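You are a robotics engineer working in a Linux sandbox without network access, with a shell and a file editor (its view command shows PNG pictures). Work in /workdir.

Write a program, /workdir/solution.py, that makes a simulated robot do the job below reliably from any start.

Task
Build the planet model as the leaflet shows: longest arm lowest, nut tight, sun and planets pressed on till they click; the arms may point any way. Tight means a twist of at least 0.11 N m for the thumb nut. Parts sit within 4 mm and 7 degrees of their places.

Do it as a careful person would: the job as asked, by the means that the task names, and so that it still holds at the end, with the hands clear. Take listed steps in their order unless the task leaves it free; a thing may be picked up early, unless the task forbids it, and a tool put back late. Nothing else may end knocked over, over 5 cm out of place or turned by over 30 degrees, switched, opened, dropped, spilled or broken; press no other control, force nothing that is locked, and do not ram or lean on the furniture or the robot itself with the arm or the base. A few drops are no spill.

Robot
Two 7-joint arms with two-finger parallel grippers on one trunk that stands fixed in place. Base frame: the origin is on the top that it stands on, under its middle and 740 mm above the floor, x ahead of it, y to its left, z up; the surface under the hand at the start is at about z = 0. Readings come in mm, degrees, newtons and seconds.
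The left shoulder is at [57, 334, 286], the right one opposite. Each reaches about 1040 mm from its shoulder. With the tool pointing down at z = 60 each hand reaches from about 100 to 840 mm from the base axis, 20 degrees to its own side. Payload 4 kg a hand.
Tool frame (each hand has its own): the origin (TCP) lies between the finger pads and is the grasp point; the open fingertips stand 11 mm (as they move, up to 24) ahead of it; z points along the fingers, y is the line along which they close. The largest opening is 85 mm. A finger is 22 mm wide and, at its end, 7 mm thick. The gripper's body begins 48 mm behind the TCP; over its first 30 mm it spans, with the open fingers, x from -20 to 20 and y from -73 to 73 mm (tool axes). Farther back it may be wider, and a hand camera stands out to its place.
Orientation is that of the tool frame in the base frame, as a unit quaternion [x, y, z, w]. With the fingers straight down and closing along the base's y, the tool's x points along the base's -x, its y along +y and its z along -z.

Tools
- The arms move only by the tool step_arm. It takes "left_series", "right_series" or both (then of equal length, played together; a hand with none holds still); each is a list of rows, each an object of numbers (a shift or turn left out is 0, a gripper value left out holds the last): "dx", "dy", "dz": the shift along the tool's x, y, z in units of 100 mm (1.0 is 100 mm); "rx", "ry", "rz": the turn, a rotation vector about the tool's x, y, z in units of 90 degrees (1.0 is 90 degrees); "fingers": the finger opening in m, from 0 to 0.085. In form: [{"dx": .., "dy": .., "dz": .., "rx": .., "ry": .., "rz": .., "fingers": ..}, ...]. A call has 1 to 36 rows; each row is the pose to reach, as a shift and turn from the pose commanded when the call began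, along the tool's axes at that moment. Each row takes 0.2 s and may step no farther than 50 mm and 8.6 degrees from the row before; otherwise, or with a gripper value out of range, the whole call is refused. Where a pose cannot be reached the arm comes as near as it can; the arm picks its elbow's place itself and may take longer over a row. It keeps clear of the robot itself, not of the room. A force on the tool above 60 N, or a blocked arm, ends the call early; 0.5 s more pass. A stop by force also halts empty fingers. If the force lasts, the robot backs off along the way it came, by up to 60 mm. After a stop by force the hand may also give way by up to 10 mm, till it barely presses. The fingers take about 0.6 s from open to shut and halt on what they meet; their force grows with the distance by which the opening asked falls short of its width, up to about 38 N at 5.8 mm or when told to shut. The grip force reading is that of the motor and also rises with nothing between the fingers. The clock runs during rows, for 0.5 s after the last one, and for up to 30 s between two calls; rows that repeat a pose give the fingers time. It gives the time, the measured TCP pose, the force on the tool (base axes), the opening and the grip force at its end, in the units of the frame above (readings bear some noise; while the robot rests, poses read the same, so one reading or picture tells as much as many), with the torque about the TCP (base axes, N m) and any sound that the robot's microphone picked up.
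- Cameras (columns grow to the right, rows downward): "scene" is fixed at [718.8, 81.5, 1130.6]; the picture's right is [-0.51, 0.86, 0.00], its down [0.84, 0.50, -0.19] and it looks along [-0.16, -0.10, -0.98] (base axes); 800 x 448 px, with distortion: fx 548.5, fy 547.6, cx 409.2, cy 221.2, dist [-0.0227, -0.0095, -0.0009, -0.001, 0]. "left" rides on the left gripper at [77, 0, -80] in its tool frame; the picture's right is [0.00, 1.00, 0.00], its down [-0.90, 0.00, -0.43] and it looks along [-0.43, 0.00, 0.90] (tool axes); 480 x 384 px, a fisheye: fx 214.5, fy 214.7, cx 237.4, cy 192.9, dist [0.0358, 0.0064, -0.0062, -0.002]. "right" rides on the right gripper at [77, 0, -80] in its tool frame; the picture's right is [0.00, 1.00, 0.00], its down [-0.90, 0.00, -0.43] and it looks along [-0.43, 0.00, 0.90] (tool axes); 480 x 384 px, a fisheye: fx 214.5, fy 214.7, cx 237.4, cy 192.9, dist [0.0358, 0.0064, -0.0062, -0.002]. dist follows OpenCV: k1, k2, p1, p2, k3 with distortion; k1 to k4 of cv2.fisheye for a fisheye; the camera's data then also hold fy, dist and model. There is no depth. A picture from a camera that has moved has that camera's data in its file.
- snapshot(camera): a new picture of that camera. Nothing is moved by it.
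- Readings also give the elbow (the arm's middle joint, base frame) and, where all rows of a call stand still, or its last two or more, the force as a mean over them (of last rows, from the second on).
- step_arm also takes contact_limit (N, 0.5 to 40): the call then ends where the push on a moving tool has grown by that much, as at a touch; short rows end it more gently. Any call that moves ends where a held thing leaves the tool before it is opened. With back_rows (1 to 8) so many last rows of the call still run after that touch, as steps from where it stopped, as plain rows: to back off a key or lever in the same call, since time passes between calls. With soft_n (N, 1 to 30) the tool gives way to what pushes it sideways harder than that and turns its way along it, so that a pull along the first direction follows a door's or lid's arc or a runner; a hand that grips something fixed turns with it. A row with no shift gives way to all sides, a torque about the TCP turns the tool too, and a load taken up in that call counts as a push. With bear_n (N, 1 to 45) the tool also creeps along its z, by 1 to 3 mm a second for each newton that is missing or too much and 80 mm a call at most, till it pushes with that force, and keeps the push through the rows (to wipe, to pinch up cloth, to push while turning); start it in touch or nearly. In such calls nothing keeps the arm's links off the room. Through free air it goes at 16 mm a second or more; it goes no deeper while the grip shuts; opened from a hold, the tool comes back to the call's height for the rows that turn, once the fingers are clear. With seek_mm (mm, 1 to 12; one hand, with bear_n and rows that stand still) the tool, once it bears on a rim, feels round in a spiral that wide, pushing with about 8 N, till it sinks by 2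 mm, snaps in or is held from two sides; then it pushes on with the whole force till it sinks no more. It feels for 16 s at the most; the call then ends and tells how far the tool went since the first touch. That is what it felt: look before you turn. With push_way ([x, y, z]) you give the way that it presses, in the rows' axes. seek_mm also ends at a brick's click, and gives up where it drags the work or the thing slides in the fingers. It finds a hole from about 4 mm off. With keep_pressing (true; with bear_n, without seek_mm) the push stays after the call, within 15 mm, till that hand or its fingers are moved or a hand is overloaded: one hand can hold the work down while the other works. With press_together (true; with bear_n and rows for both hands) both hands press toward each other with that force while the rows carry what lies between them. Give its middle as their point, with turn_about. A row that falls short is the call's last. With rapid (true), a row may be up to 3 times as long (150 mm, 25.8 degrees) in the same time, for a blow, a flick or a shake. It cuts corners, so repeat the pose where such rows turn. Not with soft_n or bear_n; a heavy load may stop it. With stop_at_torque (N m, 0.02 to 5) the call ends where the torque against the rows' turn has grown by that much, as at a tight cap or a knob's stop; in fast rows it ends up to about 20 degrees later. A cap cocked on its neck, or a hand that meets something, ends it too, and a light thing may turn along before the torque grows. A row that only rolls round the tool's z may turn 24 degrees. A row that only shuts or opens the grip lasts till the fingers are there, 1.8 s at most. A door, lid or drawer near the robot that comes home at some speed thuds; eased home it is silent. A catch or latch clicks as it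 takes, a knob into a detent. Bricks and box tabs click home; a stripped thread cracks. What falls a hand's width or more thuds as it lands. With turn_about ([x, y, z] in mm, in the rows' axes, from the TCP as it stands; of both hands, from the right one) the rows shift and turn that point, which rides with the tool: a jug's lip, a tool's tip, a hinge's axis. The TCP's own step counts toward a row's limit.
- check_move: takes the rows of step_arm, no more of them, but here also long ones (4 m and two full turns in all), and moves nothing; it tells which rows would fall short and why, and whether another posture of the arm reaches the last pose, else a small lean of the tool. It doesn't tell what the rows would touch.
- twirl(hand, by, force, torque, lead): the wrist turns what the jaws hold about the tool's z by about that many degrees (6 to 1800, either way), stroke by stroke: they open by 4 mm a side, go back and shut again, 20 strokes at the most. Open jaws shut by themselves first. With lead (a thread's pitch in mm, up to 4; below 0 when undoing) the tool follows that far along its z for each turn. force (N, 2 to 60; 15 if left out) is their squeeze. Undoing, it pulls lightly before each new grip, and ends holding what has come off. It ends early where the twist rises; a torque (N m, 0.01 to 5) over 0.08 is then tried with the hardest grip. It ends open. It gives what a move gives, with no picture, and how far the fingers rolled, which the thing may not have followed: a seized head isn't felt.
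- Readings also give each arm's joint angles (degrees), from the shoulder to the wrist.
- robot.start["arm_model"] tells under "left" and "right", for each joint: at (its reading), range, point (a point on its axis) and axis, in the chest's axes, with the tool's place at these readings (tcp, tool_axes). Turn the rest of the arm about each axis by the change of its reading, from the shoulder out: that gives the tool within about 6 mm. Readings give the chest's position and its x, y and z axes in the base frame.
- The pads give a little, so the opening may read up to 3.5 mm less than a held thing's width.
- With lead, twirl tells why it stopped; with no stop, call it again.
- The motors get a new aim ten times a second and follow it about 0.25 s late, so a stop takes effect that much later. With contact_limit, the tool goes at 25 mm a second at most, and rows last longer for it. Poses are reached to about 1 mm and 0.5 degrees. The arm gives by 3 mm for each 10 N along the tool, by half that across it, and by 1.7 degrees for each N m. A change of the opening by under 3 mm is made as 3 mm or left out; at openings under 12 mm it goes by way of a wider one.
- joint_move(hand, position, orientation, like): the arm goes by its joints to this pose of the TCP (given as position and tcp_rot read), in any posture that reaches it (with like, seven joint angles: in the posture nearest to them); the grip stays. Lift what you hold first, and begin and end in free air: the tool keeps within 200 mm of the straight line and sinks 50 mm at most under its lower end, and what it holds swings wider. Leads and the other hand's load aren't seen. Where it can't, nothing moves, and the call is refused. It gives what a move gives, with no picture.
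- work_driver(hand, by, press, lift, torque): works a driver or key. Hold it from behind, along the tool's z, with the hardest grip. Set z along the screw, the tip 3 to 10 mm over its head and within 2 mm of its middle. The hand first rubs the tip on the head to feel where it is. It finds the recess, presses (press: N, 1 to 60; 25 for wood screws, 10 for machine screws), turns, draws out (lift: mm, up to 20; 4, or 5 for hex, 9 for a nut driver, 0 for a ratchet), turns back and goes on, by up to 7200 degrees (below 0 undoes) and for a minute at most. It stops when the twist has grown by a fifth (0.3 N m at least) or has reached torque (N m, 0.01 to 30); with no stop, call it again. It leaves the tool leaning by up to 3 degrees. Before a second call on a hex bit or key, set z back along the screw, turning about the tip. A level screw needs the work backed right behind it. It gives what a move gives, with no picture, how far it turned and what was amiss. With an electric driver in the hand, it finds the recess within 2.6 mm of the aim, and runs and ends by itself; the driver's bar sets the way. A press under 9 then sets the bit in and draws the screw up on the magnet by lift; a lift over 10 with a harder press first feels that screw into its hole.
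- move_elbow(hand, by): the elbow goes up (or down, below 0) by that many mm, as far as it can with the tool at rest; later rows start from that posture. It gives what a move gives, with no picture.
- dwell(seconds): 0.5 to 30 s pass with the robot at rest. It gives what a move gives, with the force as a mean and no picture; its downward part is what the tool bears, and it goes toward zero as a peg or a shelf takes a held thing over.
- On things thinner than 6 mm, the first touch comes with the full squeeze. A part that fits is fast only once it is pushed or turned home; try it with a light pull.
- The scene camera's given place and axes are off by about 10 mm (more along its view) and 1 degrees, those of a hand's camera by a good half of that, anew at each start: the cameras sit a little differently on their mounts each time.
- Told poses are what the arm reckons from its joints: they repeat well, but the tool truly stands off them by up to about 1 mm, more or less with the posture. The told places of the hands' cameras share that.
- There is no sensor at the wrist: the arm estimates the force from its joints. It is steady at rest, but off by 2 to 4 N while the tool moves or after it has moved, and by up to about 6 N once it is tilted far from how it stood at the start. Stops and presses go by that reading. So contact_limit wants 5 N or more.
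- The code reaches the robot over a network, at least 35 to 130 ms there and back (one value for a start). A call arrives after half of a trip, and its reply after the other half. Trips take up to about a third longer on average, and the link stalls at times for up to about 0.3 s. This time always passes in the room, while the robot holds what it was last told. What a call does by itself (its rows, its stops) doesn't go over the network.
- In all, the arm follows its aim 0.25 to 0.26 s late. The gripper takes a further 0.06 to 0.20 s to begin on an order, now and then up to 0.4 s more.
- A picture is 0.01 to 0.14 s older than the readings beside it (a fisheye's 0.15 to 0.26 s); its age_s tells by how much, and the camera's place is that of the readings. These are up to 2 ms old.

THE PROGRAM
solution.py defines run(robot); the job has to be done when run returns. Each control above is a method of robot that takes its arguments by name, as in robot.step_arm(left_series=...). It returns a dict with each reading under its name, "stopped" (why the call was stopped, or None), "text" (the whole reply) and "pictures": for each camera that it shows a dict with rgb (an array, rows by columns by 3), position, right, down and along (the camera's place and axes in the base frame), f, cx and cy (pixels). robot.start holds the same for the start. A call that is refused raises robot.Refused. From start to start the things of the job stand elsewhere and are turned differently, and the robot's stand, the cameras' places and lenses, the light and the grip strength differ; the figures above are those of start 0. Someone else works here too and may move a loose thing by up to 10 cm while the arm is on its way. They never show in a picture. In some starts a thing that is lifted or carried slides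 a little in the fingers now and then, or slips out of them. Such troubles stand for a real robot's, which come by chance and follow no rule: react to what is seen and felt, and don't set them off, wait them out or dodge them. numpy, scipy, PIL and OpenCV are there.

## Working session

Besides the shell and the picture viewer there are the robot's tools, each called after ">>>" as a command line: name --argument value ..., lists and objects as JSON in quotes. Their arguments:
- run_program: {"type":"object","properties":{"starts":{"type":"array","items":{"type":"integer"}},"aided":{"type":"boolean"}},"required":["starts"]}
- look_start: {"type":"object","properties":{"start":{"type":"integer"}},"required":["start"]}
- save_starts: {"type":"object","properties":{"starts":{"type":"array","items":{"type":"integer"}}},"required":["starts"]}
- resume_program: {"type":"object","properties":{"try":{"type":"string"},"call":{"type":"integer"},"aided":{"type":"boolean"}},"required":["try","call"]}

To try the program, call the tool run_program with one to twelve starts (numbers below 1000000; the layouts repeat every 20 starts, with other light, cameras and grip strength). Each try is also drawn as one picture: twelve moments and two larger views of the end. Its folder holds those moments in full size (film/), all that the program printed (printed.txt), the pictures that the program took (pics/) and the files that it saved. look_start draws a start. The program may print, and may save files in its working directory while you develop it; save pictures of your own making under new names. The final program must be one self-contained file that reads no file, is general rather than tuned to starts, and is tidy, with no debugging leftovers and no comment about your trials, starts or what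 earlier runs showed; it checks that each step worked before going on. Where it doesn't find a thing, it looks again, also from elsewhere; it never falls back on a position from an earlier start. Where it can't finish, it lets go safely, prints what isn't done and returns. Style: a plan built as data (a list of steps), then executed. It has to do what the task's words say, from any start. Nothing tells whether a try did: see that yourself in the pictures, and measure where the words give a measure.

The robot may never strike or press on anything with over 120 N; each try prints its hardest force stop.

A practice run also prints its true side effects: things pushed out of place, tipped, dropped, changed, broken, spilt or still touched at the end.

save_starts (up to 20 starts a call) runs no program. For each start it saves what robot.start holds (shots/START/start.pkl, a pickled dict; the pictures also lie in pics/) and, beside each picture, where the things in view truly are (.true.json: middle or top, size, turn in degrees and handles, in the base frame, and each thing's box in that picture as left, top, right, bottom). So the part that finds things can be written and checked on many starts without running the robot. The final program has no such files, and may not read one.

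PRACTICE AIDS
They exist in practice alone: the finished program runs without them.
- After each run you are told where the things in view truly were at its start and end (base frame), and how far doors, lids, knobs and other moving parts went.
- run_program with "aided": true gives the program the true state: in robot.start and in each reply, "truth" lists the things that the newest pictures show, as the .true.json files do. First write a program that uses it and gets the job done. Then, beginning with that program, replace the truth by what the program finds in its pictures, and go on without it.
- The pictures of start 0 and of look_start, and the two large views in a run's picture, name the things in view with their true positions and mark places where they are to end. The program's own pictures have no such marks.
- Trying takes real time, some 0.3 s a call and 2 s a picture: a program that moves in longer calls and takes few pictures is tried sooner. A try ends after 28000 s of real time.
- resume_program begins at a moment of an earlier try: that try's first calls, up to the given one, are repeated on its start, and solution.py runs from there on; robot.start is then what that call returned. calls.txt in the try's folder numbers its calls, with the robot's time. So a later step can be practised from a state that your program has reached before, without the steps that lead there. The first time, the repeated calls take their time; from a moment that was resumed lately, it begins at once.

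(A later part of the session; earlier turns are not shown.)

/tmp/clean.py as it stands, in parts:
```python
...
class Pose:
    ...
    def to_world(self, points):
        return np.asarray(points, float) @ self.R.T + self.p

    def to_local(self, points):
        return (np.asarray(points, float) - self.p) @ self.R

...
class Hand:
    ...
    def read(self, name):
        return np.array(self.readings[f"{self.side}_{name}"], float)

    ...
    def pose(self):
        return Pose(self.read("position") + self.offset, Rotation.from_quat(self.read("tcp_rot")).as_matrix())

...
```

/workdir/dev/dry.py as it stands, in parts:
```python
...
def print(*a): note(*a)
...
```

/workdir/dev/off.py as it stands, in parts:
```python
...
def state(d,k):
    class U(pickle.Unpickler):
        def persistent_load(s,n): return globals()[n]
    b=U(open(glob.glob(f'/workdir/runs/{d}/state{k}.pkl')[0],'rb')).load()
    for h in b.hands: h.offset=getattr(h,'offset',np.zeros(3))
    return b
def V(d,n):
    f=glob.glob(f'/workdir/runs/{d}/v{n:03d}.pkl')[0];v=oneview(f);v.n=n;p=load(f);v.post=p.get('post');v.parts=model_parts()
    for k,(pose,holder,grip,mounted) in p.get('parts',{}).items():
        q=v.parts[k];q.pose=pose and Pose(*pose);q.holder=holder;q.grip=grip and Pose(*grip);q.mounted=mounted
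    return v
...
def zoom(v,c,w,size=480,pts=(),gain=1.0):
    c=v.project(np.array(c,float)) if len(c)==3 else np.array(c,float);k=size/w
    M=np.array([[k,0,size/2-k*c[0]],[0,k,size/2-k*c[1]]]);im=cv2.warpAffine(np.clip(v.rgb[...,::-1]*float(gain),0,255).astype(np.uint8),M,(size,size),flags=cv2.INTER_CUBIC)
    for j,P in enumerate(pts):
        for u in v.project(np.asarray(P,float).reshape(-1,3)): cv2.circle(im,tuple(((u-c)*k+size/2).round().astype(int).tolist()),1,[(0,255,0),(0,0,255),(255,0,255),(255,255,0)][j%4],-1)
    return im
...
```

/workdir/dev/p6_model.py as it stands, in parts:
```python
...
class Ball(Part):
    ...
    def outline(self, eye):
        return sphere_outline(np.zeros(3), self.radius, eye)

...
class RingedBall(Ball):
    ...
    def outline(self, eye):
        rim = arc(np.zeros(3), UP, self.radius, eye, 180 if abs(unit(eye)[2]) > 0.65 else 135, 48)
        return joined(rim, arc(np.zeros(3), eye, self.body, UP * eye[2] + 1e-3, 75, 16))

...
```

>>> run_program --starts '[122,124,126,127,130,132,133,135,137,139]'

```text
start 122: the program ran to its end; ended at 2039 s after 1379 calls; force stops 0; side effects: none; picture: runs/037_start122/film.png
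truly, at the start (base frame, mm): planet model base middle [480.0, -20.0, 74.0], turned 90.0 degrees; planet arm middle [379.0, -285.0, 52.0], turned 90.0 degrees; planet arm middle [437.0, -251.0, 47.0], turned -90.0 degrees; planet arm middle [345.0, -485.0, 35.0], turned -164.0 degrees; planet arm middle [620.0, -188.0, 38.0], turned 5.0 degrees; planet arm middle [625.0, -442.0, 30.0], turned 55.0 degrees; planet arm middle [379.0, 142.0, 29.0], turned 90.0 degrees; planet arm middle [340.0, 371.0, 25.0], turned -172.0 degrees; planet arm middle [637.0, 19.0, 20.0], turned 0.0 degrees; brass collar middle [662.0, 181.0, 10.0], turned -83.0 degrees; model neptune ball middle [422.0, 231.0, 18.0], turned -93.0 degrees; model uranus ball middle [471.0, 406.0, 9.0], turned 43.0 degrees; model saturn ball middle [362.0, 280.0, 20.0], turned -114.0 degrees; model jupiter ball middle [600.0, 372.0, 23.0], turned 177.0 degrees; model mars ball middle [413.0, 293.0, 15.0], turned -24.0 degrees; model earth ball middle [352.0, -40.0, 17.0], turned -93.0 degrees
truly, at the end (base frame, mm): planet model base middle [480.0, -20.0, 74.0], turned 90.0 degrees; planet arm middle [491.0, 72.0, 72.0], turned 84.0 degrees; planet arm middle [440.0, -91.0, 76.0], turned -119.0 degrees; planet arm middle [509.0, 38.0, 81.0], turned 64.0 degrees; planet arm middle [482.0, -69.0, 85.0], turned -87.0 degrees; planet arm middle [448.0, -3.0, 90.0], turned 153.0 degrees; planet arm middle [477.0, 6.0, 94.0], turned 97.0 degrees; planet arm middle [492.0, -33.0, 99.0], turned -47.0 degrees; planet arm middle [472.0, -23.0, 103.0], turned -158.0 degrees; brass collar middle [480.0, -20.0, 106.0], turned 32.0 degrees; model neptune ball middle [503.0, 183.0, 120.0], turned 104.0 degrees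; model uranus ball middle [391.0, -178.0, 120.0], turned 158.0 degrees; model saturn ball middle [546.0, 114.0, 122.0], turned 55.0 degrees; model jupiter ball middle [486.0, -136.0, 125.0], turned -134.0 degrees; model mars ball middle [399.0, 22.0, 117.0], turned -34.0 degrees; model earth ball middle [471.0, 52.0, 119.0], turned 8.0 degrees
389   the right hand did not get there: stopped in row 5 (right hand): the held thing left the tool; the commanded pose is now the measured one
392   Jupiter arm slipped out of the fingers
2039 end 1379 calls 202 views

start 124: the program ran to its end; ended at 2107 s after 1488 calls; force stops 0; side effects: none; picture: runs/037_start124/film.png
truly, at the start (base frame, mm): planet model base middle [480.0, 80.0, 74.0], turned 90.0 degrees; planet arm middle [379.0, -185.0, 52.0], turned 90.0 degrees; planet arm middle [437.0, -151.0, 47.0], turned -90.0 degrees; planet arm middle [563.0, -386.0, 35.0], turned -21.0 degrees; planet arm middle [553.0, -119.0, 38.0], turned -90.0 degrees; planet arm middle [611.0, -241.0, 34.0], turned 90.0 degrees; planet arm middle [212.0, 339.0, 21.0], turned 130.0 degrees; planet arm middle [370.0, 471.0, 25.0], turned 95.0 degrees; planet arm middle [654.0, -67.0, 19.0], turned -114.0 degrees; brass collar middle [564.0, 356.0, 14.0], turned 130.0 degrees; model neptune ball middle [375.0, 338.0, 18.0], turned 114.0 degrees; model uranus ball middle [586.0, 413.0, 18.0], turned -57.0 degrees; model saturn ball middle [416.0, 232.0, 20.0], turned 75.0 degrees; model jupiter ball middle [649.0, 82.0, 23.0], turned -54.0 degrees; model mars ball middle [457.0, 409.0, 15.0], turned -77.0 degrees; model earth ball middle [280.0, 220.0, 9.0], turned -136.0 degrees
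truly, at the end (base frame, mm): planet model base middle [480.0, 80.0, 74.0], turned 90.0 degrees; planet arm middle [496.0, 172.0, 72.0], turned 80.0 degrees; planet arm middle [450.0, 5.0, 76.0], turned -112.0 degrees; planet arm middle [421.0, 107.0, 81.0], turned 156.0 degrees; planet arm middle [492.0, 33.0, 85.0], turned -76.0 degrees; planet arm middle [454.0, 55.0, 90.0], turned -137.0 degrees; planet arm middle [505.0, 90.0, 94.0], turned 23.0 degrees; planet arm middle [463.0, 84.0, 99.0], turned 168.0 degrees; planet arm middle [675.0, -68.0, 26.0], turned -109.0 degrees; brass collar middle [564.0, 356.0, 14.0], turned 130.0 degrees; model neptune ball middle [375.0, 338.0, 18.0], turned 114.0 degrees; model uranus ball middle [586.0, 413.0, 18.0], turned -57.0 degrees; model saturn ball middle [416.0, 232.0, 20.0], turned 75.0 degrees; model jupiter ball middle [649.0, 82.0, 23.0], turned -54.0 degrees; model mars ball middle [457.0, 409.0, 15.0], turned -77.0 degrees; model earth ball middle [280.0, 220.0, 9.0], turned -136.0 degrees
205   Neptune arm caught on the post, 75 mm above its place
547   the right hand did not get there: stopped in row 3 (right hand): the held thing left the tool; the commanded pose is now the measured one
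551   Earth arm slipped out of the fingers
791   the fingers shut to 19 mm instead of holding Mercury arm
970   Mercury arm is nowhere to be seen
1155   Mercury arm is nowhere to be seen
1342   Mercury arm is nowhere to be seen
1523   Mercury arm is nowhere to be seen
1706   Mercury arm is nowhere to be seen
1900   Mercury arm is nowhere to be seen
2094   Mercury arm is nowhere to be seen
2106 NOT done: put the Mercury arm on the post
2106 NOT done: put the collar on the post
2106 NOT done: put the nut on the post
2106 NOT done: tighten the nut
2106 NOT done: press Mercury on
2106 NOT done: press Venus on
2106 NOT done: press Earth on
2106 NOT done: press Mars on
2106 NOT done: press Jupiter on
2106 NOT done: press Saturn on
2106 NOT done: press Uranus on
2106 NOT done: press Neptune on
2106 NOT done: press the sun on
2106 end 1488 calls 340 views

start 126: the program ran to its end; ended at 2350 s after 1553 calls; force stops 0; side effects: none; picture: runs/037_start126/film.png
truly, at the start (base frame, mm): planet model base middle [426.0, 11.0, 74.0], turned 44.0 degrees; planet arm middle [206.0, -108.0, 52.0], turned 45.0 degrees; planet arm middle [271.0, -125.0, 47.0], turned -135.0 degrees; planet arm middle [269.0, -210.0, 43.0], turned 45.0 degrees; planet arm middle [376.0, -184.0, 38.0], turned -135.0 degrees; planet arm middle [252.0, -363.0, 34.0], turned -178.0 degrees; planet arm middle [522.0, 213.0, 29.0], turned -52.0 degrees; planet arm middle [610.0, 358.0, 24.0], turned -61.0 degrees; planet arm middle [621.0, -97.0, 17.0], turned -79.0 degrees; brass collar middle [589.0, -29.0, 14.0], turned -16.0 degrees; model neptune ball middle [715.0, 308.0, 18.0], turned 179.0 degrees; model uranus ball middle [696.0, 83.0, 18.0], turned -123.0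 degrees; model saturn ball middle [667.0, 233.0, 20.0], turned -18.0 degrees; model jupiter ball middle [619.0, 100.0, 23.0], turned 18.0 degrees; model mars ball middle [462.0, 383.0, 7.0], turned 83.0 degrees; model earth ball middle [531.0, 102.0, 17.0], turned -143.0 degrees
truly, at the end (base frame, mm): planet model base middle [426.0, 11.0, 74.0], turned 43.0 degrees; planet arm middle [467.0, -72.0, 72.0], turned -64.0 degrees; planet arm middle [355.0, -27.0, 76.0], turned -152.0 degrees; planet arm middle [437.0, 76.0, 81.0], turned 81.0 degrees; planet arm middle [402.0, -31.0, 85.0], turned -119.0 degrees; planet arm middle [389.0, 13.0, 90.0], turned 178.0 degrees; planet arm middle [417.0, 37.0, 94.0], turned 109.0 degrees; planet arm middle [435.0, -4.0, 99.0], turned -58.0 degrees; planet arm middle [432.0, 17.0, 103.0], turned 41.0 degrees; brass collar middle [426.0, 11.0, 106.0], turned 27.0 degrees; model neptune ball middle [517.0, -172.0, 120.0], turned -85.0 degrees; model uranus ball middle [267.0, -75.0, 120.0], turned 127.0 degrees; model saturn ball middle [450.0, 159.0, 122.0], turned -85.0 degrees; model jupiter ball middle [370.0, -90.0, 125.0], turned 5.0 degrees; model mars ball middle [334.0, 15.0, 117.0], turned 35.0 degrees; model earth ball middle [402.0, 80.0, 119.0], turned 149.0 degrees
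467   the right hand did not get there: stopped in row 4 (right hand): the held thing left the tool; the commanded pose is now the measured one
470   Mars arm slipped out of the fingers
706   the right hand did not get there: stopped in row 1 (right hand): the held thing left the tool; the commanded pose is now the measured one
710   collar slipped out of the fingers
1767   Neptune is not to be seen at its place
1823   Neptune is not to be seen at its place
2350 end 1553 calls 228 views

start 127: the program ran to its end; ended at 1735 s after 1157 calls; force stops 0; side effects: none; picture: runs/037_start127/film.png
truly, at the start (base frame, mm): planet model base middle [467.0, 0.0, 74.0], turned 45.0 degrees; planet arm middle [208.0, -116.0, 52.0], turned 45.0 degrees; planet arm middle [273.0, -133.0, 47.0], turned -135.0 degrees; planet arm middle [270.0, -217.0, 43.0], turned 45.0 degrees; planet arm middle [378.0, -192.0, 38.0], turned -135.0 degrees; planet arm middle [320.0, -352.0, 34.0], turned -81.0 degrees; planet arm middle [510.0, 186.0, 29.0], turned 45.0 degrees; planet arm middle [606.0, 282.0, 25.0], turned 45.0 degrees; planet arm middle [549.0, -160.0, 20.0], turned 60.0 degrees; brass collar middle [790.0, 93.0, 14.0], turned 104.0 degrees; model neptune ball middle [531.0, 336.0, 10.0], turned 168.0 degrees; model uranus ball middle [666.0, -79.0, 10.0], turned -83.0 degrees; model saturn ball middle [646.0, 206.0, 20.0], turned -104.0 degrees; model jupiter ball middle [831.0, 136.0, 23.0], turned 101.0 degrees; model mars ball middle [645.0, 346.0, 15.0], turned -106.0 degrees; model earth ball middle [518.0, 123.0, 17.0], turned -150.0 degrees
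truly, at the end (base frame, mm): planet model base middle [467.0, 0.0, 74.0], turned 45.0 degrees; planet arm middle [375.0, -7.0, 72.0], turned -176.0 degrees; planet arm middle [396.0, -38.0, 76.0], turned -152.0 degrees; planet arm middle [404.0, 18.0, 81.0], turned 164.0 degrees; planet arm middle [443.0, -42.0, 85.0], turned -120.0 degrees; planet arm middle [431.0, -8.0, 90.0], turned -167.0 degrees; planet arm middle [453.0, 23.0, 94.0], turned 121.0 degrees; planet arm middle [484.0, -6.0, 99.0], turned -21.0 degrees; planet arm middle [464.0, -8.0, 103.0], turned -113.0 degrees; brass collar middle [467.0, 0.0, 106.0], turned 67.0 degrees; model neptune ball middle [263.0, -15.0, 120.0], turned 138.0 degrees; model uranus ball middle [308.0, -86.0, 120.0], turned 8.0 degrees; model saturn ball middle [323.0, 41.0, 122.0], turned -63.0 degrees; model jupiter ball middle [410.0, -101.0, 125.0], turned -180.0 degrees; model mars ball middle [377.0, -21.0, 117.0], turned 55.0 degrees; model earth ball middle [430.0, 63.0, 119.0], turned -179.0 degrees
632   the fingers shut to 0 mm instead of holding nut
1734 end 1157 calls 182 views

start 130: the program ran to its end; ended at 1869 s after 1305 calls; force stops 0; side effects: none; picture: runs/037_start130/film.png
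truly, at the start (base frame, mm): planet model base middle [480.0, 80.0, 74.0], turned 90.0 degrees; planet arm middle [379.0, -185.0, 52.0], turned 90.0 degrees; planet arm middle [437.0, -151.0, 47.0], turned -90.0 degrees; planet arm middle [456.0, -389.0, 39.0], turned -83.0 degrees; planet arm middle [553.0, -119.0, 38.0], turned -90.0 degrees; planet arm middle [584.0, -391.0, 26.0], turned -123.0 degrees; planet arm middle [379.0, 242.0, 29.0], turned 90.0 degrees; planet arm middle [333.0, 367.0, 25.0], turned -167.0 degrees; planet arm middle [643.0, -27.0, 20.0], turned 11.0 degrees; brass collar middle [644.0, 364.0, 14.0], turned -150.0 degrees; model neptune ball middle [308.0, 232.0, 10.0], turned 138.0 degrees; model uranus ball middle [506.0, 288.0, 18.0], turned -58.0 degrees; model saturn ball middle [446.0, 343.0, 20.0], turned 158.0 degrees; model jupiter ball middle [497.0, 227.0, 23.0], turned 174.0 degrees; model mars ball middle [459.0, 442.0, 16.0], turned -54.0 degrees; model earth ball middle [385.0, 471.0, 17.0], turned 60.0 degrees
truly, at the end (base frame, mm): planet model base middle [480.0, 80.0, 74.0], turned 90.0 degrees; planet arm middle [437.0, -2.0, 72.0], turned -118.0 degrees; planet arm middle [422.0, 24.0, 76.0], turned -136.0 degrees; planet arm middle [419.0, 103.0, 81.0], turned 160.0 degrees; planet arm middle [495.0, 34.0, 85.0], turned -72.0 degrees; planet arm middle [516.0, 74.0, 90.0], turned -10.0 degrees; planet arm middle [454.0, 73.0, 94.0], turned -163.0 degrees; planet arm middle [491.0, 94.0, 99.0], turned 52.0 degrees; planet arm middle [482.0, 72.0, 103.0], turned -75.0 degrees; brass collar middle [480.0, 80.0, 106.0], turned 32.0 degrees; model neptune ball middle [384.0, -100.0, 120.0], turned 39.0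 degrees; model uranus ball middle [351.0, -46.0, 120.0], turned -77.0 degrees; model saturn ball middle [340.0, 132.0, 122.0], turned -132.0 degrees; model jupiter ball middle [516.0, -30.0, 125.0], turned -55.0 degrees; model mars ball middle [571.0, 65.0, 117.0], turned 89.0 degrees; model earth ball middle [410.0, 59.0, 119.0], turned 48.0 degrees
186   Neptune arm slipped out of the fingers
257   Uranus arm caught on the post, 57 mm above its place
1869 end 1305 calls 193 views

start 132: the program ran to its end; ended at 2427 s after 1767 calls; force stops 0; side effects: none; picture: runs/037_start132/film.png
truly, at the start (base frame, mm): planet model base middle [480.0, 80.0, 74.0], turned 90.0 degrees; planet arm middle [379.0, -185.0, 52.0], turned 90.0 degrees; planet arm middle [437.0, -151.0, 47.0], turned -90.0 degrees; planet arm middle [495.0, -212.0, 43.0], turned 90.0 degrees; planet arm middle [621.0, -221.0, 48.0], turned -157.0 degrees; planet arm middle [614.0, -380.0, 26.0], turned -24.0 degrees; planet arm middle [379.0, 242.0, 29.0], turned 90.0 degrees; planet arm middle [290.0, 301.0, 17.0], turned -4.0 degrees; planet arm middle [647.0, -64.0, 22.0], turned 170.0 degrees; brass collar middle [525.0, 282.0, 14.0], turned -88.0 degrees; model neptune ball middle [449.0, 360.0, 18.0], turned 150.0 degrees; model uranus ball middle [639.0, 262.0, 18.0], turned -32.0 degrees; model saturn ball middle [239.0, 400.0, 12.0], turned 1.0 degrees; model jupiter ball middle [605.0, 318.0, 23.0], turned 147.0 degrees; model mars ball middle [372.0, 455.0, 15.0], turned 90.0 degrees; model earth ball middle [430.0, 210.0, 17.0], turned -163.0 degrees
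truly, at the end (base frame, mm): planet model base middle [480.0, 80.0, 74.0], turned 90.0 degrees; planet arm middle [516.0, -6.0, 72.0], turned -68.0 degrees; planet arm middle [450.0, 5.0, 76.0], turned -112.0 degrees; planet arm middle [415.0, 89.0, 81.0], turned 173.0 degrees; planet arm middle [489.0, 33.0, 85.0], turned -80.0 degrees; planet arm middle [454.0, 55.0, 90.0], turned -136.0 degrees; planet arm middle [489.0, 106.0, 94.0], turned 70.0 degrees; planet arm middle [464.0, 88.0, 99.0], turned 156.0 degrees; planet arm middle [487.0, 75.0, 103.0], turned -39.0 degrees; brass collar middle [480.0, 81.0, 106.0], turned 33.0 degrees; model neptune ball middle [559.0, -109.0, 120.0], turned -169.0 degrees; model uranus ball middle [412.0, -87.0, 120.0], turned 18.0 degrees; model saturn ball middle [331.0, 99.0, 122.0], turned -169.0 degrees; model jupiter ball middle [500.0, -34.0, 125.0], turned -32.0 degrees; model mars ball middle [414.0, 16.0, 117.0], turned 29.0 degrees; model earth ball middle [504.0, 149.0, 119.0], turned -23.0 degrees
286   Saturn arm caught on the post, 59 mm above its place
1393   Saturn is not to be seen at its place
1418   Saturn is not to be seen at its place
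1714   the left hand did not get there: stopped in row 7 (left hand): the held thing left the tool; the commanded pose is now the measured one
1716   Neptune slipped out of the fingers
1753   the left hand did not get there: stopped in row 3 (left hand): the held thing left the tool; the commanded pose is now the measured one
1754   Neptune slipped out of the fingers
2427 end 1767 calls 242 views

start 133: the program ran to its end; ended at 1807 s after 1227 calls; force stops 0; side effects: none; picture: runs/037_start133/film.png
truly, at the start (base frame, mm): planet model base middle [480.0, -20.0, 74.0], turned 90.0 degrees; planet arm middle [379.0, -285.0, 52.0], turned 90.0 degrees; planet arm middle [437.0, -251.0, 47.0], turned -90.0 degrees; planet arm middle [495.0, -313.0, 43.0], turned 90.0 degrees; planet arm middle [553.0, -219.0, 38.0], turned -90.0 degrees; planet arm middle [479.0, -487.0, 26.0], turned -146.0 degrees; planet arm middle [329.0, 71.0, 27.0], turned 91.0 degrees; planet arm middle [434.0, 289.0, 25.0], turned -71.0 degrees; planet arm middle [641.0, -193.0, 20.0], turned 59.0 degrees; brass collar middle [641.0, 23.0, 14.0], turned 165.0 degrees; model neptune ball middle [349.0, 349.0, 18.0], turned 161.0 degrees; model uranus ball middle [510.0, 205.0, 18.0], turned -159.0 degrees; model saturn ball middle [390.0, 182.0, 20.0], turned -75.0 degrees; model jupiter ball middle [539.0, 369.0, 23.0], turned -50.0 degrees; model mars ball middle [426.0, 109.0, 15.0], turned -99.0 degrees; model earth ball middle [299.0, 220.0, 9.0], turned -159.0 degrees
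truly, at the end (base frame, mm): planet model base middle [480.0, -20.0, 74.0], turned 90.0 degrees; planet arm middle [533.0, 56.0, 72.0], turned 55.0 degrees; planet arm middle [455.0, -97.0, 76.0], turned -108.0 degrees; planet arm middle [421.0, -50.0, 81.0], turned -153.0 degrees; planet arm middle [491.0, -68.0, 85.0], turned -77.0 degrees; planet arm middle [459.0, -50.0, 90.0], turned -125.0 degrees; planet arm middle [455.0, -11.0, 94.0], turned 159.0 degrees; planet arm middle [498.0, -22.0, 99.0], turned -7.0 degrees; planet arm middle [480.0, -12.0, 103.0], turned 89.0 degrees; brass collar middle [480.0, -20.0, 106.0], turned -163.0 degrees; model neptune ball middle [597.0, 148.0, 120.0], turned 32.0 degrees; model uranus ball middle [423.0, -192.0, 120.0], turned 147.0 degrees; model saturn ball middle [346.0, -88.0, 122.0], turned -134.0 degrees; model jupiter ball middle [506.0, -133.0, 125.0], turned 99.0 degrees; model mars ball middle [427.0, -96.0, 117.0], turned -150.0 degrees; model earth ball middle [412.0, 6.0, 119.0], turned 178.0 degrees
436   the fingers shut to 12 mm instead of holding Venus arm
1807 end 1227 calls 193 views

start 135: the program ran to its end; ended at 2016 s after 1372 calls; force stops 0; side effects: none; picture: runs/037_start135/film.png
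truly, at the start (base frame, mm): planet model base middle [480.0, 80.0, 74.0], turned 90.0 degrees; planet arm middle [379.0, -185.0, 52.0], turned 90.0 degrees; planet arm middle [437.0, -151.0, 47.0], turned -90.0 degrees; planet arm middle [495.0, -212.0, 43.0], turned 90.0 degrees; planet arm middle [553.0, -119.0, 38.0], turned -90.0 degrees; planet arm middle [617.0, -287.0, 34.0], turned 55.0 degrees; planet arm middle [349.0, 148.0, 29.0], turned 82.0 degrees; planet arm middle [423.0, 451.0, 25.0], turned -2.0 degrees; planet arm middle [639.0, -27.0, 20.0], turned 14.0 degrees; brass collar middle [623.0, 446.0, 14.0], turned -120.0 degrees; model neptune ball middle [379.0, 252.0, 18.0], turned -12.0 degrees; model uranus ball middle [675.0, 114.0, 9.0], turned -164.0 degrees; model saturn ball middle [202.0, 344.0, 12.0], turned 11.0 degrees; model jupiter ball middle [569.0, 381.0, 23.0], turned 75.0 degrees; model mars ball middle [290.0, 342.0, 7.0], turned 98.0 degrees; model earth ball middle [455.0, 274.0, 17.0], turned 52.0 degrees
truly, at the end (base frame, mm): planet model base middle [480.0, 80.0, 74.0], turned 90.0 degrees; planet arm middle [542.0, 149.0, 72.0], turned 48.0 degrees; planet arm middle [455.0, 3.0, 76.0], turned -108.0 degrees; planet arm middle [423.0, 48.0, 81.0], turned -151.0 degrees; planet arm middle [493.0, 33.0, 85.0], turned -75.0 degrees; planet arm middle [462.0, 48.0, 90.0], turned -119.0 degrees; planet arm middle [494.0, 103.0, 94.0], turned 59.0 degrees; planet arm middle [463.0, 78.0, 99.0], turned -175.0 degrees; planet arm middle [488.0, 76.0, 103.0], turned -26.0 degrees; brass collar middle [480.0, 80.0, 106.0], turned 178.0 degrees; model neptune ball middle [616.0, 233.0, 120.0], turned 168.0 degrees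; model uranus ball middle [425.0, -93.0, 120.0], turned 14.0 degrees; model saturn ball middle [349.0, 7.0, 122.0], turned 94.0 degrees; model jupiter ball middle [510.0, -33.0, 125.0], turned -175.0 degrees; model mars ball middle [436.0, -1.0, 117.0], turned -61.0 degrees; model earth ball middle [517.0, 142.0, 119.0], turned 3.0 degrees
445   the fingers shut to 19 mm instead of holding Mars arm
2016 end 1372 calls 195 views

start 137: the program ran to its end; ended at 1817 s after 1222 calls; force stops 0; side effects: none; picture: runs/037_start137/film.png
truly, at the start (base frame, mm): planet model base middle [480.0, -20.0, 74.0], turned 90.0 degrees; planet arm middle [379.0, -285.0, 52.0], turned 90.0 degrees; planet arm middle [437.0, -251.0, 47.0], turned -90.0 degrees; planet arm middle [494.0, -464.0, 43.0], turned -65.0 degrees; planet arm middle [553.0, -219.0, 38.0], turned -90.0 degrees; planet arm middle [611.0, -342.0, 34.0], turned 90.0 degrees; planet arm middle [379.0, 142.0, 29.0], turned 90.0 degrees; planet arm middle [379.0, 277.0, 25.0], turned 90.0 degrees; planet arm middle [622.0, -218.0, 20.0], turned -90.0 degrees; brass collar middle [477.0, 293.0, 14.0], turned 113.0 degrees; model neptune ball middle [375.0, 349.0, 18.0], turned -165.0 degrees; model uranus ball middle [497.0, 243.0, 18.0], turned 78.0 degrees; model saturn ball middle [344.0, 46.0, 20.0], turned -138.0 degrees; model jupiter ball middle [590.0, 323.0, 23.0], turned 69.0 degrees; model mars ball middle [281.0, 270.0, 7.0], turned -21.0 degrees; model earth ball middle [351.0, -118.0, 17.0], turned 43.0 degrees
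truly, at the end (base frame, mm): planet model base middle [480.0, -20.0, 74.0], turned 90.0 degrees; planet arm middle [565.0, -57.0, 72.0], turned -23.0 degrees; planet arm middle [455.0, -97.0, 76.0], turned -108.0 degrees; planet arm middle [545.0, -16.0, 81.0], turned 4.0 degrees; planet arm middle [489.0, -68.0, 85.0], turned -79.0 degrees; planet arm middle [444.0, -28.0, 90.0], turned -167.0 degrees; planet arm middle [472.0, 6.0, 94.0], turned 108.0 degrees; planet arm middle [496.0, -26.0, 99.0], turned -21.0 degrees; planet arm middle [475.0, -27.0, 103.0], turned -122.0 degrees; brass collar middle [480.0, -20.0, 106.0], turned 159.0 degrees; model neptune ball middle [668.0, -101.0, 120.0], turned -165.0 degrees; model uranus ball middle [424.0, -192.0, 120.0], turned 178.0 degrees; model saturn ball middle [629.0, -10.0, 122.0], turned -111.0 degrees; model jupiter ball middle [503.0, -134.0, 125.0], turned 159.0 degrees; model mars ball middle [390.0, -41.0, 117.0], turned -69.0 degrees; model earth ball middle [458.0, 50.0, 119.0], turned -27.0 degrees
1355   Saturn is not to be seen at its place
1380   Saturn is not to be seen at its place
1817 end 1222 calls 200 views

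start 139: the program ran to its end; ended at 2016 s after 1404 calls; force stops 0; side effects: none; picture: runs/037_start139/film.png
truly, at the start (base frame, mm): planet model base middle [430.0, -70.0, 74.0], turned 90.0 degrees; planet arm middle [329.0, -335.0, 52.0], turned 90.0 degrees; planet arm middle [387.0, -301.0, 47.0], turned -90.0 degrees; planet arm middle [454.0, -542.0, 38.0], turned -64.0 degrees; planet arm middle [503.0, -269.0, 38.0], turned -90.0 degrees; planet arm middle [561.0, -392.0, 34.0], turned 90.0 degrees; planet arm middle [329.0, 92.0, 29.0], turned 90.0 degrees; planet arm middle [323.0, 246.0, 25.0], turned -173.0 degrees; planet arm middle [580.0, 16.0, 20.0], turned 83.0 degrees; brass collar middle [606.0, 140.0, 11.0], turned -157.0 degrees; model neptune ball middle [246.0, 216.0, 10.0], turned -122.0 degrees; model uranus ball middle [460.0, 359.0, 10.0], turned 124.0 degrees; model saturn ball middle [409.0, 148.0, 20.0], turned 90.0 degrees; model jupiter ball middle [546.0, -49.0, 23.0], turned 95.0 degrees; model mars ball middle [358.0, 168.0, 15.0], turned 176.0 degrees; model earth ball middle [403.0, 42.0, 17.0], turned 50.0 degrees
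truly, at the end (base frame, mm): planet model base middle [432.0, -73.0, 74.0], turned 92.0 degrees; planet arm middle [477.0, 9.0, 72.0], turned 62.0 degrees; planet arm middle [411.0, -151.0, 76.0], turned -106.0 degrees; planet arm middle [489.0, -106.0, 81.0], turned -30.0 degrees; planet arm middle [443.0, -120.0, 85.0], turned -78.0 degrees; planet arm middle [404.0, -95.0, 90.0], turned -142.0 degrees; planet arm middle [408.0, -61.0, 94.0], turned 155.0 degrees; planet arm middle [446.0, -84.0, 99.0], turned -41.0 degrees; planet arm middle [435.0, -64.0, 103.0], turned 75.0 degrees; model neptune ball middle [530.0, 108.0, 120.0], turned 39.0 degrees; model uranus ball middle [384.0, -247.0, 120.0], turned -103.0 degrees; model saturn ball middle [563.0, -148.0, 122.0], turned -95.0 degrees; model jupiter ball middle [457.0, -186.0, 125.0], turned 169.0 degrees; model mars ball middle [360.0, -130.0, 117.0], turned -82.0 degrees; model earth ball middle [366.0, -42.0, 119.0], turned -47.0 degrees; model venus ball middle [473.0, -108.0, 118.0], turned 58.0 degrees
2016 end 1404 calls 191 views
```

```bash
cd /workdir/dev; cat lg.sh; ./lg.sh 037_start124 735 830 f | cut -c1-260 | head -80
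```

```text
#!/bin/bash
# lg.sh run from to [full]
f=$(ls -d /workdir/runs/$1/ | head -1)log.txt
awk -v a=${2:-0} -v b=${3:-99999} '$1+0>=a && $1+0<=b' $f | sed -e 's/\[\[.*\]\]//' -e "s/{'[lr][a-z_]*': /{/" -e 's/  */ /g' | if [ -z "$4" ]; then grep -v " #\| view "; else cat; fi | cut -c1-${W:-220}
735 #524 l step_ {5} p=[489. 116.7 221. ] F=[ 1.1 0.4 -0.5] gap=50.0 [] [ 7 31 -31 86 16 68 129] dr72 wall298
737 #525 l step_ {5} p=[478.9 79.5 170.9] F=[-0.2 -0.5 0. ] gap=50.0 [] [ 10 36 -34 89 21 62 143] dr89 wall277
738 view 81
738 = fit_in_hand Venus arm v81 -> 0.81 <[-0.6 -0. 16.7] tilt178@-14 x@0> (0.0s)
738 = measure_post [v81] -> 0.73 [479.47 80. 0. ] (0.0s)
739 #528 l step_ {1} p=[479.1 80.2 163.4] F=[ 0.8 -0.4 -1. ] gap=50.0 [] [ 10 38 -34 88 21 62 143] dr91 wall272
743 #529 l step_ {16, 'contact': 7} p=[479.9 80.1 104.2] F=[ 0.4 -0.6 5.1] gap=50.0 [] [ 11 42 -32 92 25 54 141] dr95 wall250
744 #530 l step_ {2} p=[480. 80. 104.2] F=[-0.4 -0.7 3.8] gap=50.0 [] [ 11 42 -32 92 25 54 141] dr95 wall250
745 #531 l step_ {2} p=[479.7 80.1 104.3] F=[ 0.3 -1.4 1.6] gap=50.0 [] [ 11 42 -32 92 24 54 141] dr96 wall250
745 = thread_on Venus arm <[480.1 79.7 87.2] tilt0@0 x@168> -> None (0.4s)
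746 #532 l step_ {4} p=[479.7 80.1 104.3] F=[ 0. -1.1 1.1] gap=54.0 [] [ 11 42 -32 92 24 54 141] dr96 wall250
748 #533 l step_ {1} p=[479.7 80.1 104.3] F=[ 0. -1.2 1.1] gap=59.9 [] [ 11 42 -32 92 24 54 141] dr96 wall250
748 #534 l step_ {1} p=[479.3 80.6 149.8] F=[1.2 0.4 0.2] gap=59.9 [] [ 9 39 -34 90 22 60 143] dr94 wall267
748 > confirm Venus arm
749 view 82
749 = shows_at Venus arm [v82] <[479.5 80. 87.2] tilt0@0 x@168> -> True (0.0s)
749 = confirm Venus arm left -> None (0.0s)
749 PRINT done: put the Venus arm on the post
749 STEP 7 put the Mercury arm on the post after call 536
749 = is_on Mercury arm -> False (0.0s)
749 > pick Mercury arm
749 > locate Mercury arm
749 = choose_grasp Mercury arm -> [33.79 right <[655. -59.5 28.5] tilt180@178 x@-113> 50.00] (0.3s)
752 #537 l move_ {'by': 200} p=[479.2 79.9 149.2] F=[ 0.5 0.2 -0.2] gap=59.9 ['left hand out of reach, approached as far as the arm can: row 1'] [ 24 34 -10 90 5 57 157] dr25 wall283
754 #538 l step_ {9} p=[501.9 198.2 270.6] F=[-0.3 -0.9 0.1] gap=59.9 [] [ 18 23 3 84 -2 74 126] dr5 wall322
756 #539 l step_ {8} p=[480.4 327.2 335.9] F=[ 0.8 -0.2 -0.7] gap=59.9 [] [14 15 19 84 -5 82 86] dr27 wall341
758 #540 l step_ {6} p=[436.3 407.3 380.3] F=[ 1.2 -0.4 0.3] gap=59.9 [] [10 10 28 83 -5 88 54] dr28 wall350
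760 #541 l step_ {6} p=[373.1 469.3 421.5] F=[0.2 0.4 0.7] gap=59.9 [] [ 7 4 34 82 -2 95 20] dr16 wall355
761 #542 l step_ {3} p=[337.7 490.2 440. ] F=[ 0.2 -0.3 1.1] gap=59.9 [] [ 5 0 36 82 0 98 1] dr3 wall357
764 #543 r step_ {7} p=[ 552.4 -298.8 342.41] F=[-1.1 -0.5 0.7] gap=85.1 [] [ 25 27 36 69 -15 88 -46] dr69 wall296
765 #544 r move_ {'by': 200} p=[ 552.2 -299.1 342.91] F=[-1. 0.4 0.9] gap=85.1 ['right hand out of reach, approached as far as the arm can: row 1'] [ 19 26 26 69 -11 88 -50] dr48 wall275
767 #545 r step_ {4} p=[ 615.3 -188.2 256.31] F=[-3. -0.3 1.5] gap=85.1 [] [ 27 40 28 61 -18 83 -81] dr62 wall257
768 #546 r move_ {'by': 200} p=[ 615.4 -188.4 256.61] F=[-2.3 -1. 0. ] gap=85.1 ['right hand out of reach, approached as far as the arm can: row 1'] [ 23 39 18 61 -12 82 -85] dr40 wall262
770 #547 r step_ {5} p=[633.6 -28.4 122.31] F=[-1.2 0.8 0.2] gap=85.1 [] [ 36 57 23 52 -19 75 -125] dr53 wall291
772 #548 r step_ {1} p=[629.1 5.3 92.61] F=[-1.7 0. 0.4] gap=85.1 [] [ 39 60 24 50 -21 73 -133] dr54 wall302
773 view 83
774 #551 r move_ {'by': 200} p=[629.3 5.7 92.81] F=[-1.2 1.2 0.8] gap=85.1 ['right hand out of reach, approached as far as the arm can: row 1'] [ 35 59 12 49 -10 72 -138] dr26 wall301
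776 #552 r step_ {6} p=[683.3 3.4 93.51] F=[-0.7 0. -0.6] gap=85.1 [] [ 29 70 4 25 -4 85 -95] dr6 wall333
777 view 84
777 search Mercury arm scores 0.50 0.36 q 0.79 <[656.5 -59.2 12. ] tilt16@-3 x@-109>
777 = locate Mercury arm -> [v83 v84] <[656.5 -59.2 12. ] tilt16@-3 x@-109> (1.1s)
777 = choose_grasp Mercury arm -> [30.93 right <[655.5 -59.1 29.2] tilt180@177 x@-110> 50.00] (0.2s)
780 #555 r step_ {6} p=[655. -59. 74.31] F=[-2.4 0.4 -0.5] gap=65.9 [] [ 29 60 11 52 -11 69 -129] dr27 wall302
781 view 85
782 #558 r step_ {1} p=[655.4 -59.8 51.31] F=[-2.5 -1.1 1.3] gap=65.9 [] [ 28 61 11 54 -11 66 -129] dr27 wall307
784 #559 r step_ {6, 'contact': 7} p=[655.1 -58.9 29.91] F=[-0.2 0.6 1.9] gap=65.9 [] [ 29 62 11 55 -11 63 -128] dr28 wall312
785 #560 r step_ {1} p=[655.1 -59. 28.71] F=[-0.6 0.6 0.7] gap=65.9 [] [ 29 62 11 55 -11 63 -128] dr28 wall312
787 #561 r step_ {1} p=[661.7 -53.1 48.21] F=[-1.2 3.1 21.1] gap=19.2 [] [ 29 61 12 55 -11 63 -128] dr29 wall307
789 #562 r step_ {1} p=[666.4 -53.1 57.71] F=[-0.6 -0.4 1.4] gap=65.9 ["right hand out of reach, approached as far as the arm can: row 1 (row 1: the arm can't take that pos"] [ 30 60 12 55 -10 63 -129] dr30 wall302
790 #563 r step_ {1} p=[644.4 -64.4 45.91] F=[-1.8 -0.5 1.5] gap=65.9 [] [ 29 60 11 58 -11 63 -128] dr30 wall301
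791 #564 r step_ {2} p=[655.4 -60.2 74.21] F=[-1.1 -1.6 0. ] gap=65.9 [] [ 29 59 12 53 -11 68 -128] dr29 wall300
791 PRINT the fingers shut to 19 mm instead of holding Mercury arm
796 #567 r step_ {3} p=[655.2 -59.8 182.71] F=[-1.7 -0.9 0.3] gap=65.9 [] [ 28 54 13 44 -11 83 -129] dr25 wall280
796 = is_on Mercury arm -> False (0.0s)
796 > pick Mercury arm
796 > locate Mercury arm
796 = choose_grasp Mercury arm -> [32.07 right <[655.6 -59.1 29. ] tilt180@175 x@-80> 50.00] (0.3s)
799 #568 r step_ {4} p=[599.7 -20.6 94.71] F=[-0.6 -0.5 1. ] gap=85.1 [] [ 33 53 7 62 -6 65 -107] dr17 wall276
800 view 86
802 #571 r step_ {6} p=[646.1 8.7 93.21] F=[-2.2 -1. 0.1] gap=85.1 [] [ 29 63 -2 42 2 76 -66] dr5 wall311
803 view 87
803 search Mercury arm scores q None
803 search Mercury arm scores q None
803 > search_for Mercury arm
806 #574 r step_ {7} p=[ 663.1 -115.2 200.81] F=[-1.6 -1.2 1. ] gap=85.1 [] [ 15 52 -12 46 10 83 -7] dr25 wall269
806 #575 r step_ {1} p=[ 662.7 -133. 215.31] F=[-2.7 -1. 0.4] gap=85.1 [] [ 13 51 -14 46 11 85 1] dr28 wall263
807 view 88
809 #578 r step_ {4} p=[604.8 -6.2 215.01] F=[-1.4 0.5 2.3] gap=85.1 [] [ 26 51 -15 46 12 85 -12] dr30 wall263
810 view 89
810 search Mercury arm scores q None
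810 search Mercury arm scores q None
814 #581 r step_ {13} p=[ 424.4 -388.2 426.31] F=[-0.7 -2.9 -1.5] gap=85.1 [] [-14 8 -6 76 1 96 -1] dr5 wall202
815 #582 r step_ {2} p=[ 368.8 -412.4 439.51] F=[-2.5 0.4 1.4] gap=85.1 [] [-18 1 -2 81 0 97 0] dr1 wall214
819 #583 l step_ {15} p=[564.2 69.8 205.1] F=[ 0.6 -0.6 0.3] gap=85.1 [] [34 40 14 68 -9 73 6] dr33 wall258
820 view 90
822 #586 l step_ {7} p=[292. 79.2 205.5] F=[ 0.3 -0.9 1.2] gap=85.1 [] [ 52 12 7 114 -2 54 2] dr9 wall348
823 view 91
825 #589 l step_ {6} p=[283.8 289.3 205.6] F=[ 0.2 -0.8 0.4] gap=85.1 [] [ 32 -4 22 131 1 52 -1] dr11 wall354
826 view 92
829 #592 l step_ {7} p=[561.7 286.8 205.4] F=[ 0.5 -1. 0.5] gap=85.1 [] [ 21 32 26 84 -15 67 12] dr63 wall290
```

View /workdir/runs/037_start139/film.png

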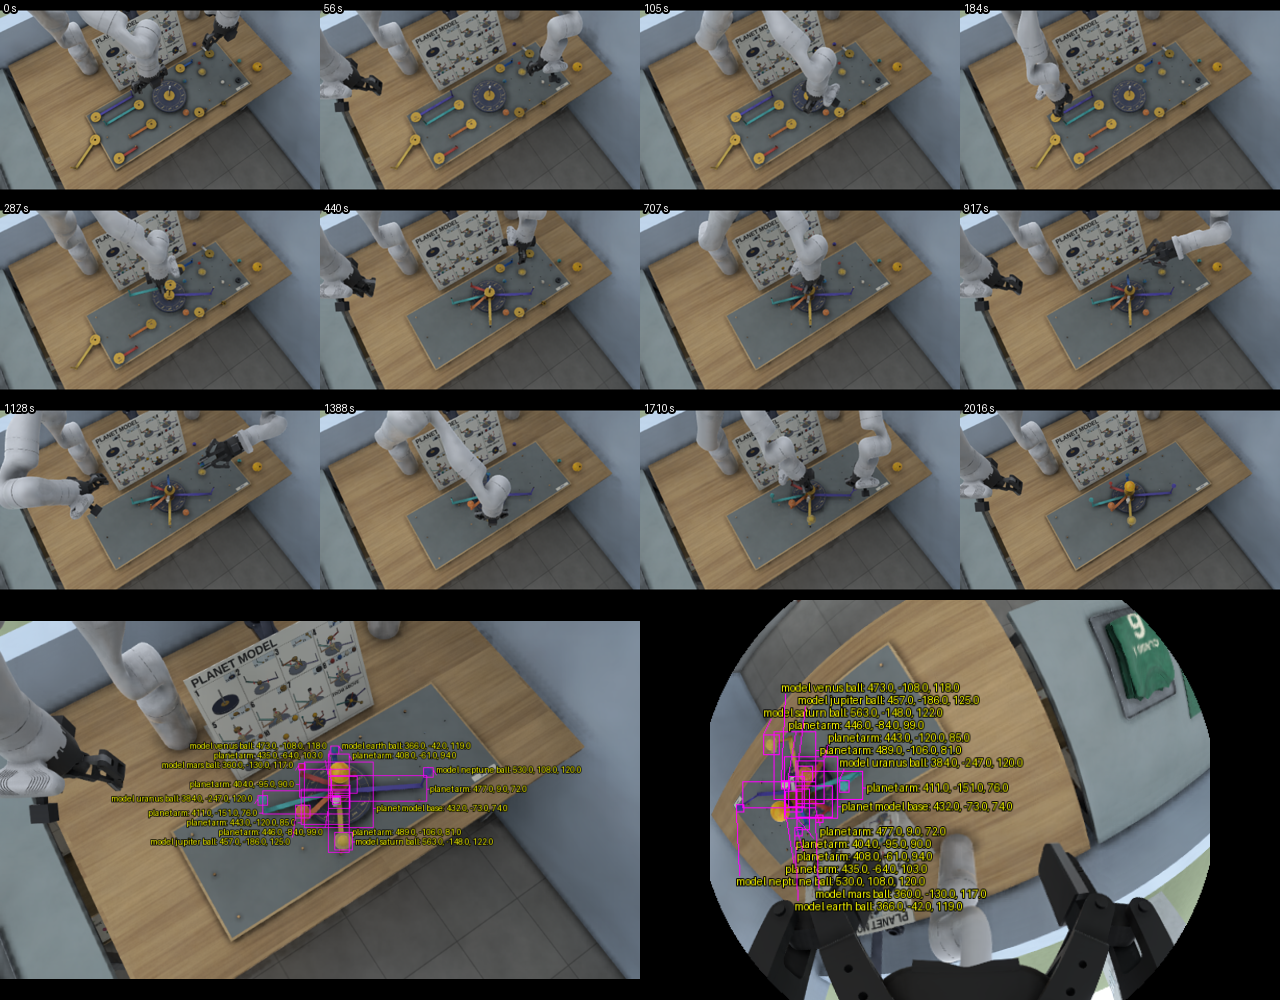

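```bash
cd /workdir/dev; cat mont.py; cat > /tmp/a.py <<'E'
exec(open('/workdir/dev/off.py').read())
d='037_start124';ims=[]
for n in (83,84,85,86,87,88):
    v=V(d,n);p=v.parts['Mercury arm'];pts=[]
    if n==85 : pts=[p.pose.to_world(p.outline(p.pose.to_local(v.eye))[0])]
    ims.append(zoom(v,[662,-62,12],200 if n<88 else 110,420,pts,1.3))
cv2.imwrite('/tmp/m.png',np.vstack([np.hstack(ims[:3]),np.hstack(ims[3:])]))
b=state(d,7);print(b.room.bench.p,b.room.bench.R,b.room.board,b.room.table)
E
python3 /tmp/a.py; sed -n '1,400p' ../runs/037_start124/calls.txt | head -3; grep -n -A3 '^56[0-4]' ../runs/037_start124/calls.txt | cut -c1-400 | head -20
```

```text
import cv2,numpy as np,sys
def mont(ims,out,cols=3,scale=1.0,labels=None):
    ims=[cv2.imread(i) if isinstance(i,str) else i for i in ims]
    ims=[cv2.resize(i,None,fx=scale,fy=scale,interpolation=cv2.INTER_CUBIC) for i in ims]
    h=max(i.shape[0] for i in ims);w=max(i.shape[1] for i in ims)
    rows=(len(ims)+cols-1)//cols
    M=np.zeros((rows*h,cols*w,3),np.uint8)
    for k,i in enumerate(ims):
        if i.ndim==2:i=np.dstack([i]*3)
        M[k//cols*h:k//cols*h+i.shape[0],k%cols*w:k%cols*w+i.shape[1]]=i
        if labels: cv2.putText(M,str(labels[k]),(k%cols*w+3,k//cols*h+14),0,0.45,(255,255,0),1,cv2.LINE_AA)
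    cv2.imwrite(out,M)
if __name__=='__main__':
    import os
    mont(sys.argv[4:],sys.argv[1],int(sys.argv[2]),float(sys.argv[3]),[os.path.basename(a) for a in sys.argv[4:]])
[494.65930176  79.17782593   0.        ] [[1. 0. 0.]
 [0. 1. 0.]
 [0. 0. 1.]] [154.25 399.25   8.  ] [[-600.  -630. ]
 [ 222.5  625. ]]
1 8.3 s joint_move
2 9.5 s dwell
3 9.6 s snapshot
560:560 784.7 s step_arm
561:561 786.6 s step_arm
562:562 789.1 s step_arm
563:563 790.0 s step_arm
564:564 791.2 s step_arm
565-565 792.8 s dwell
566-566 794.4 s dwell
567-567 796.4 s step_arm
```

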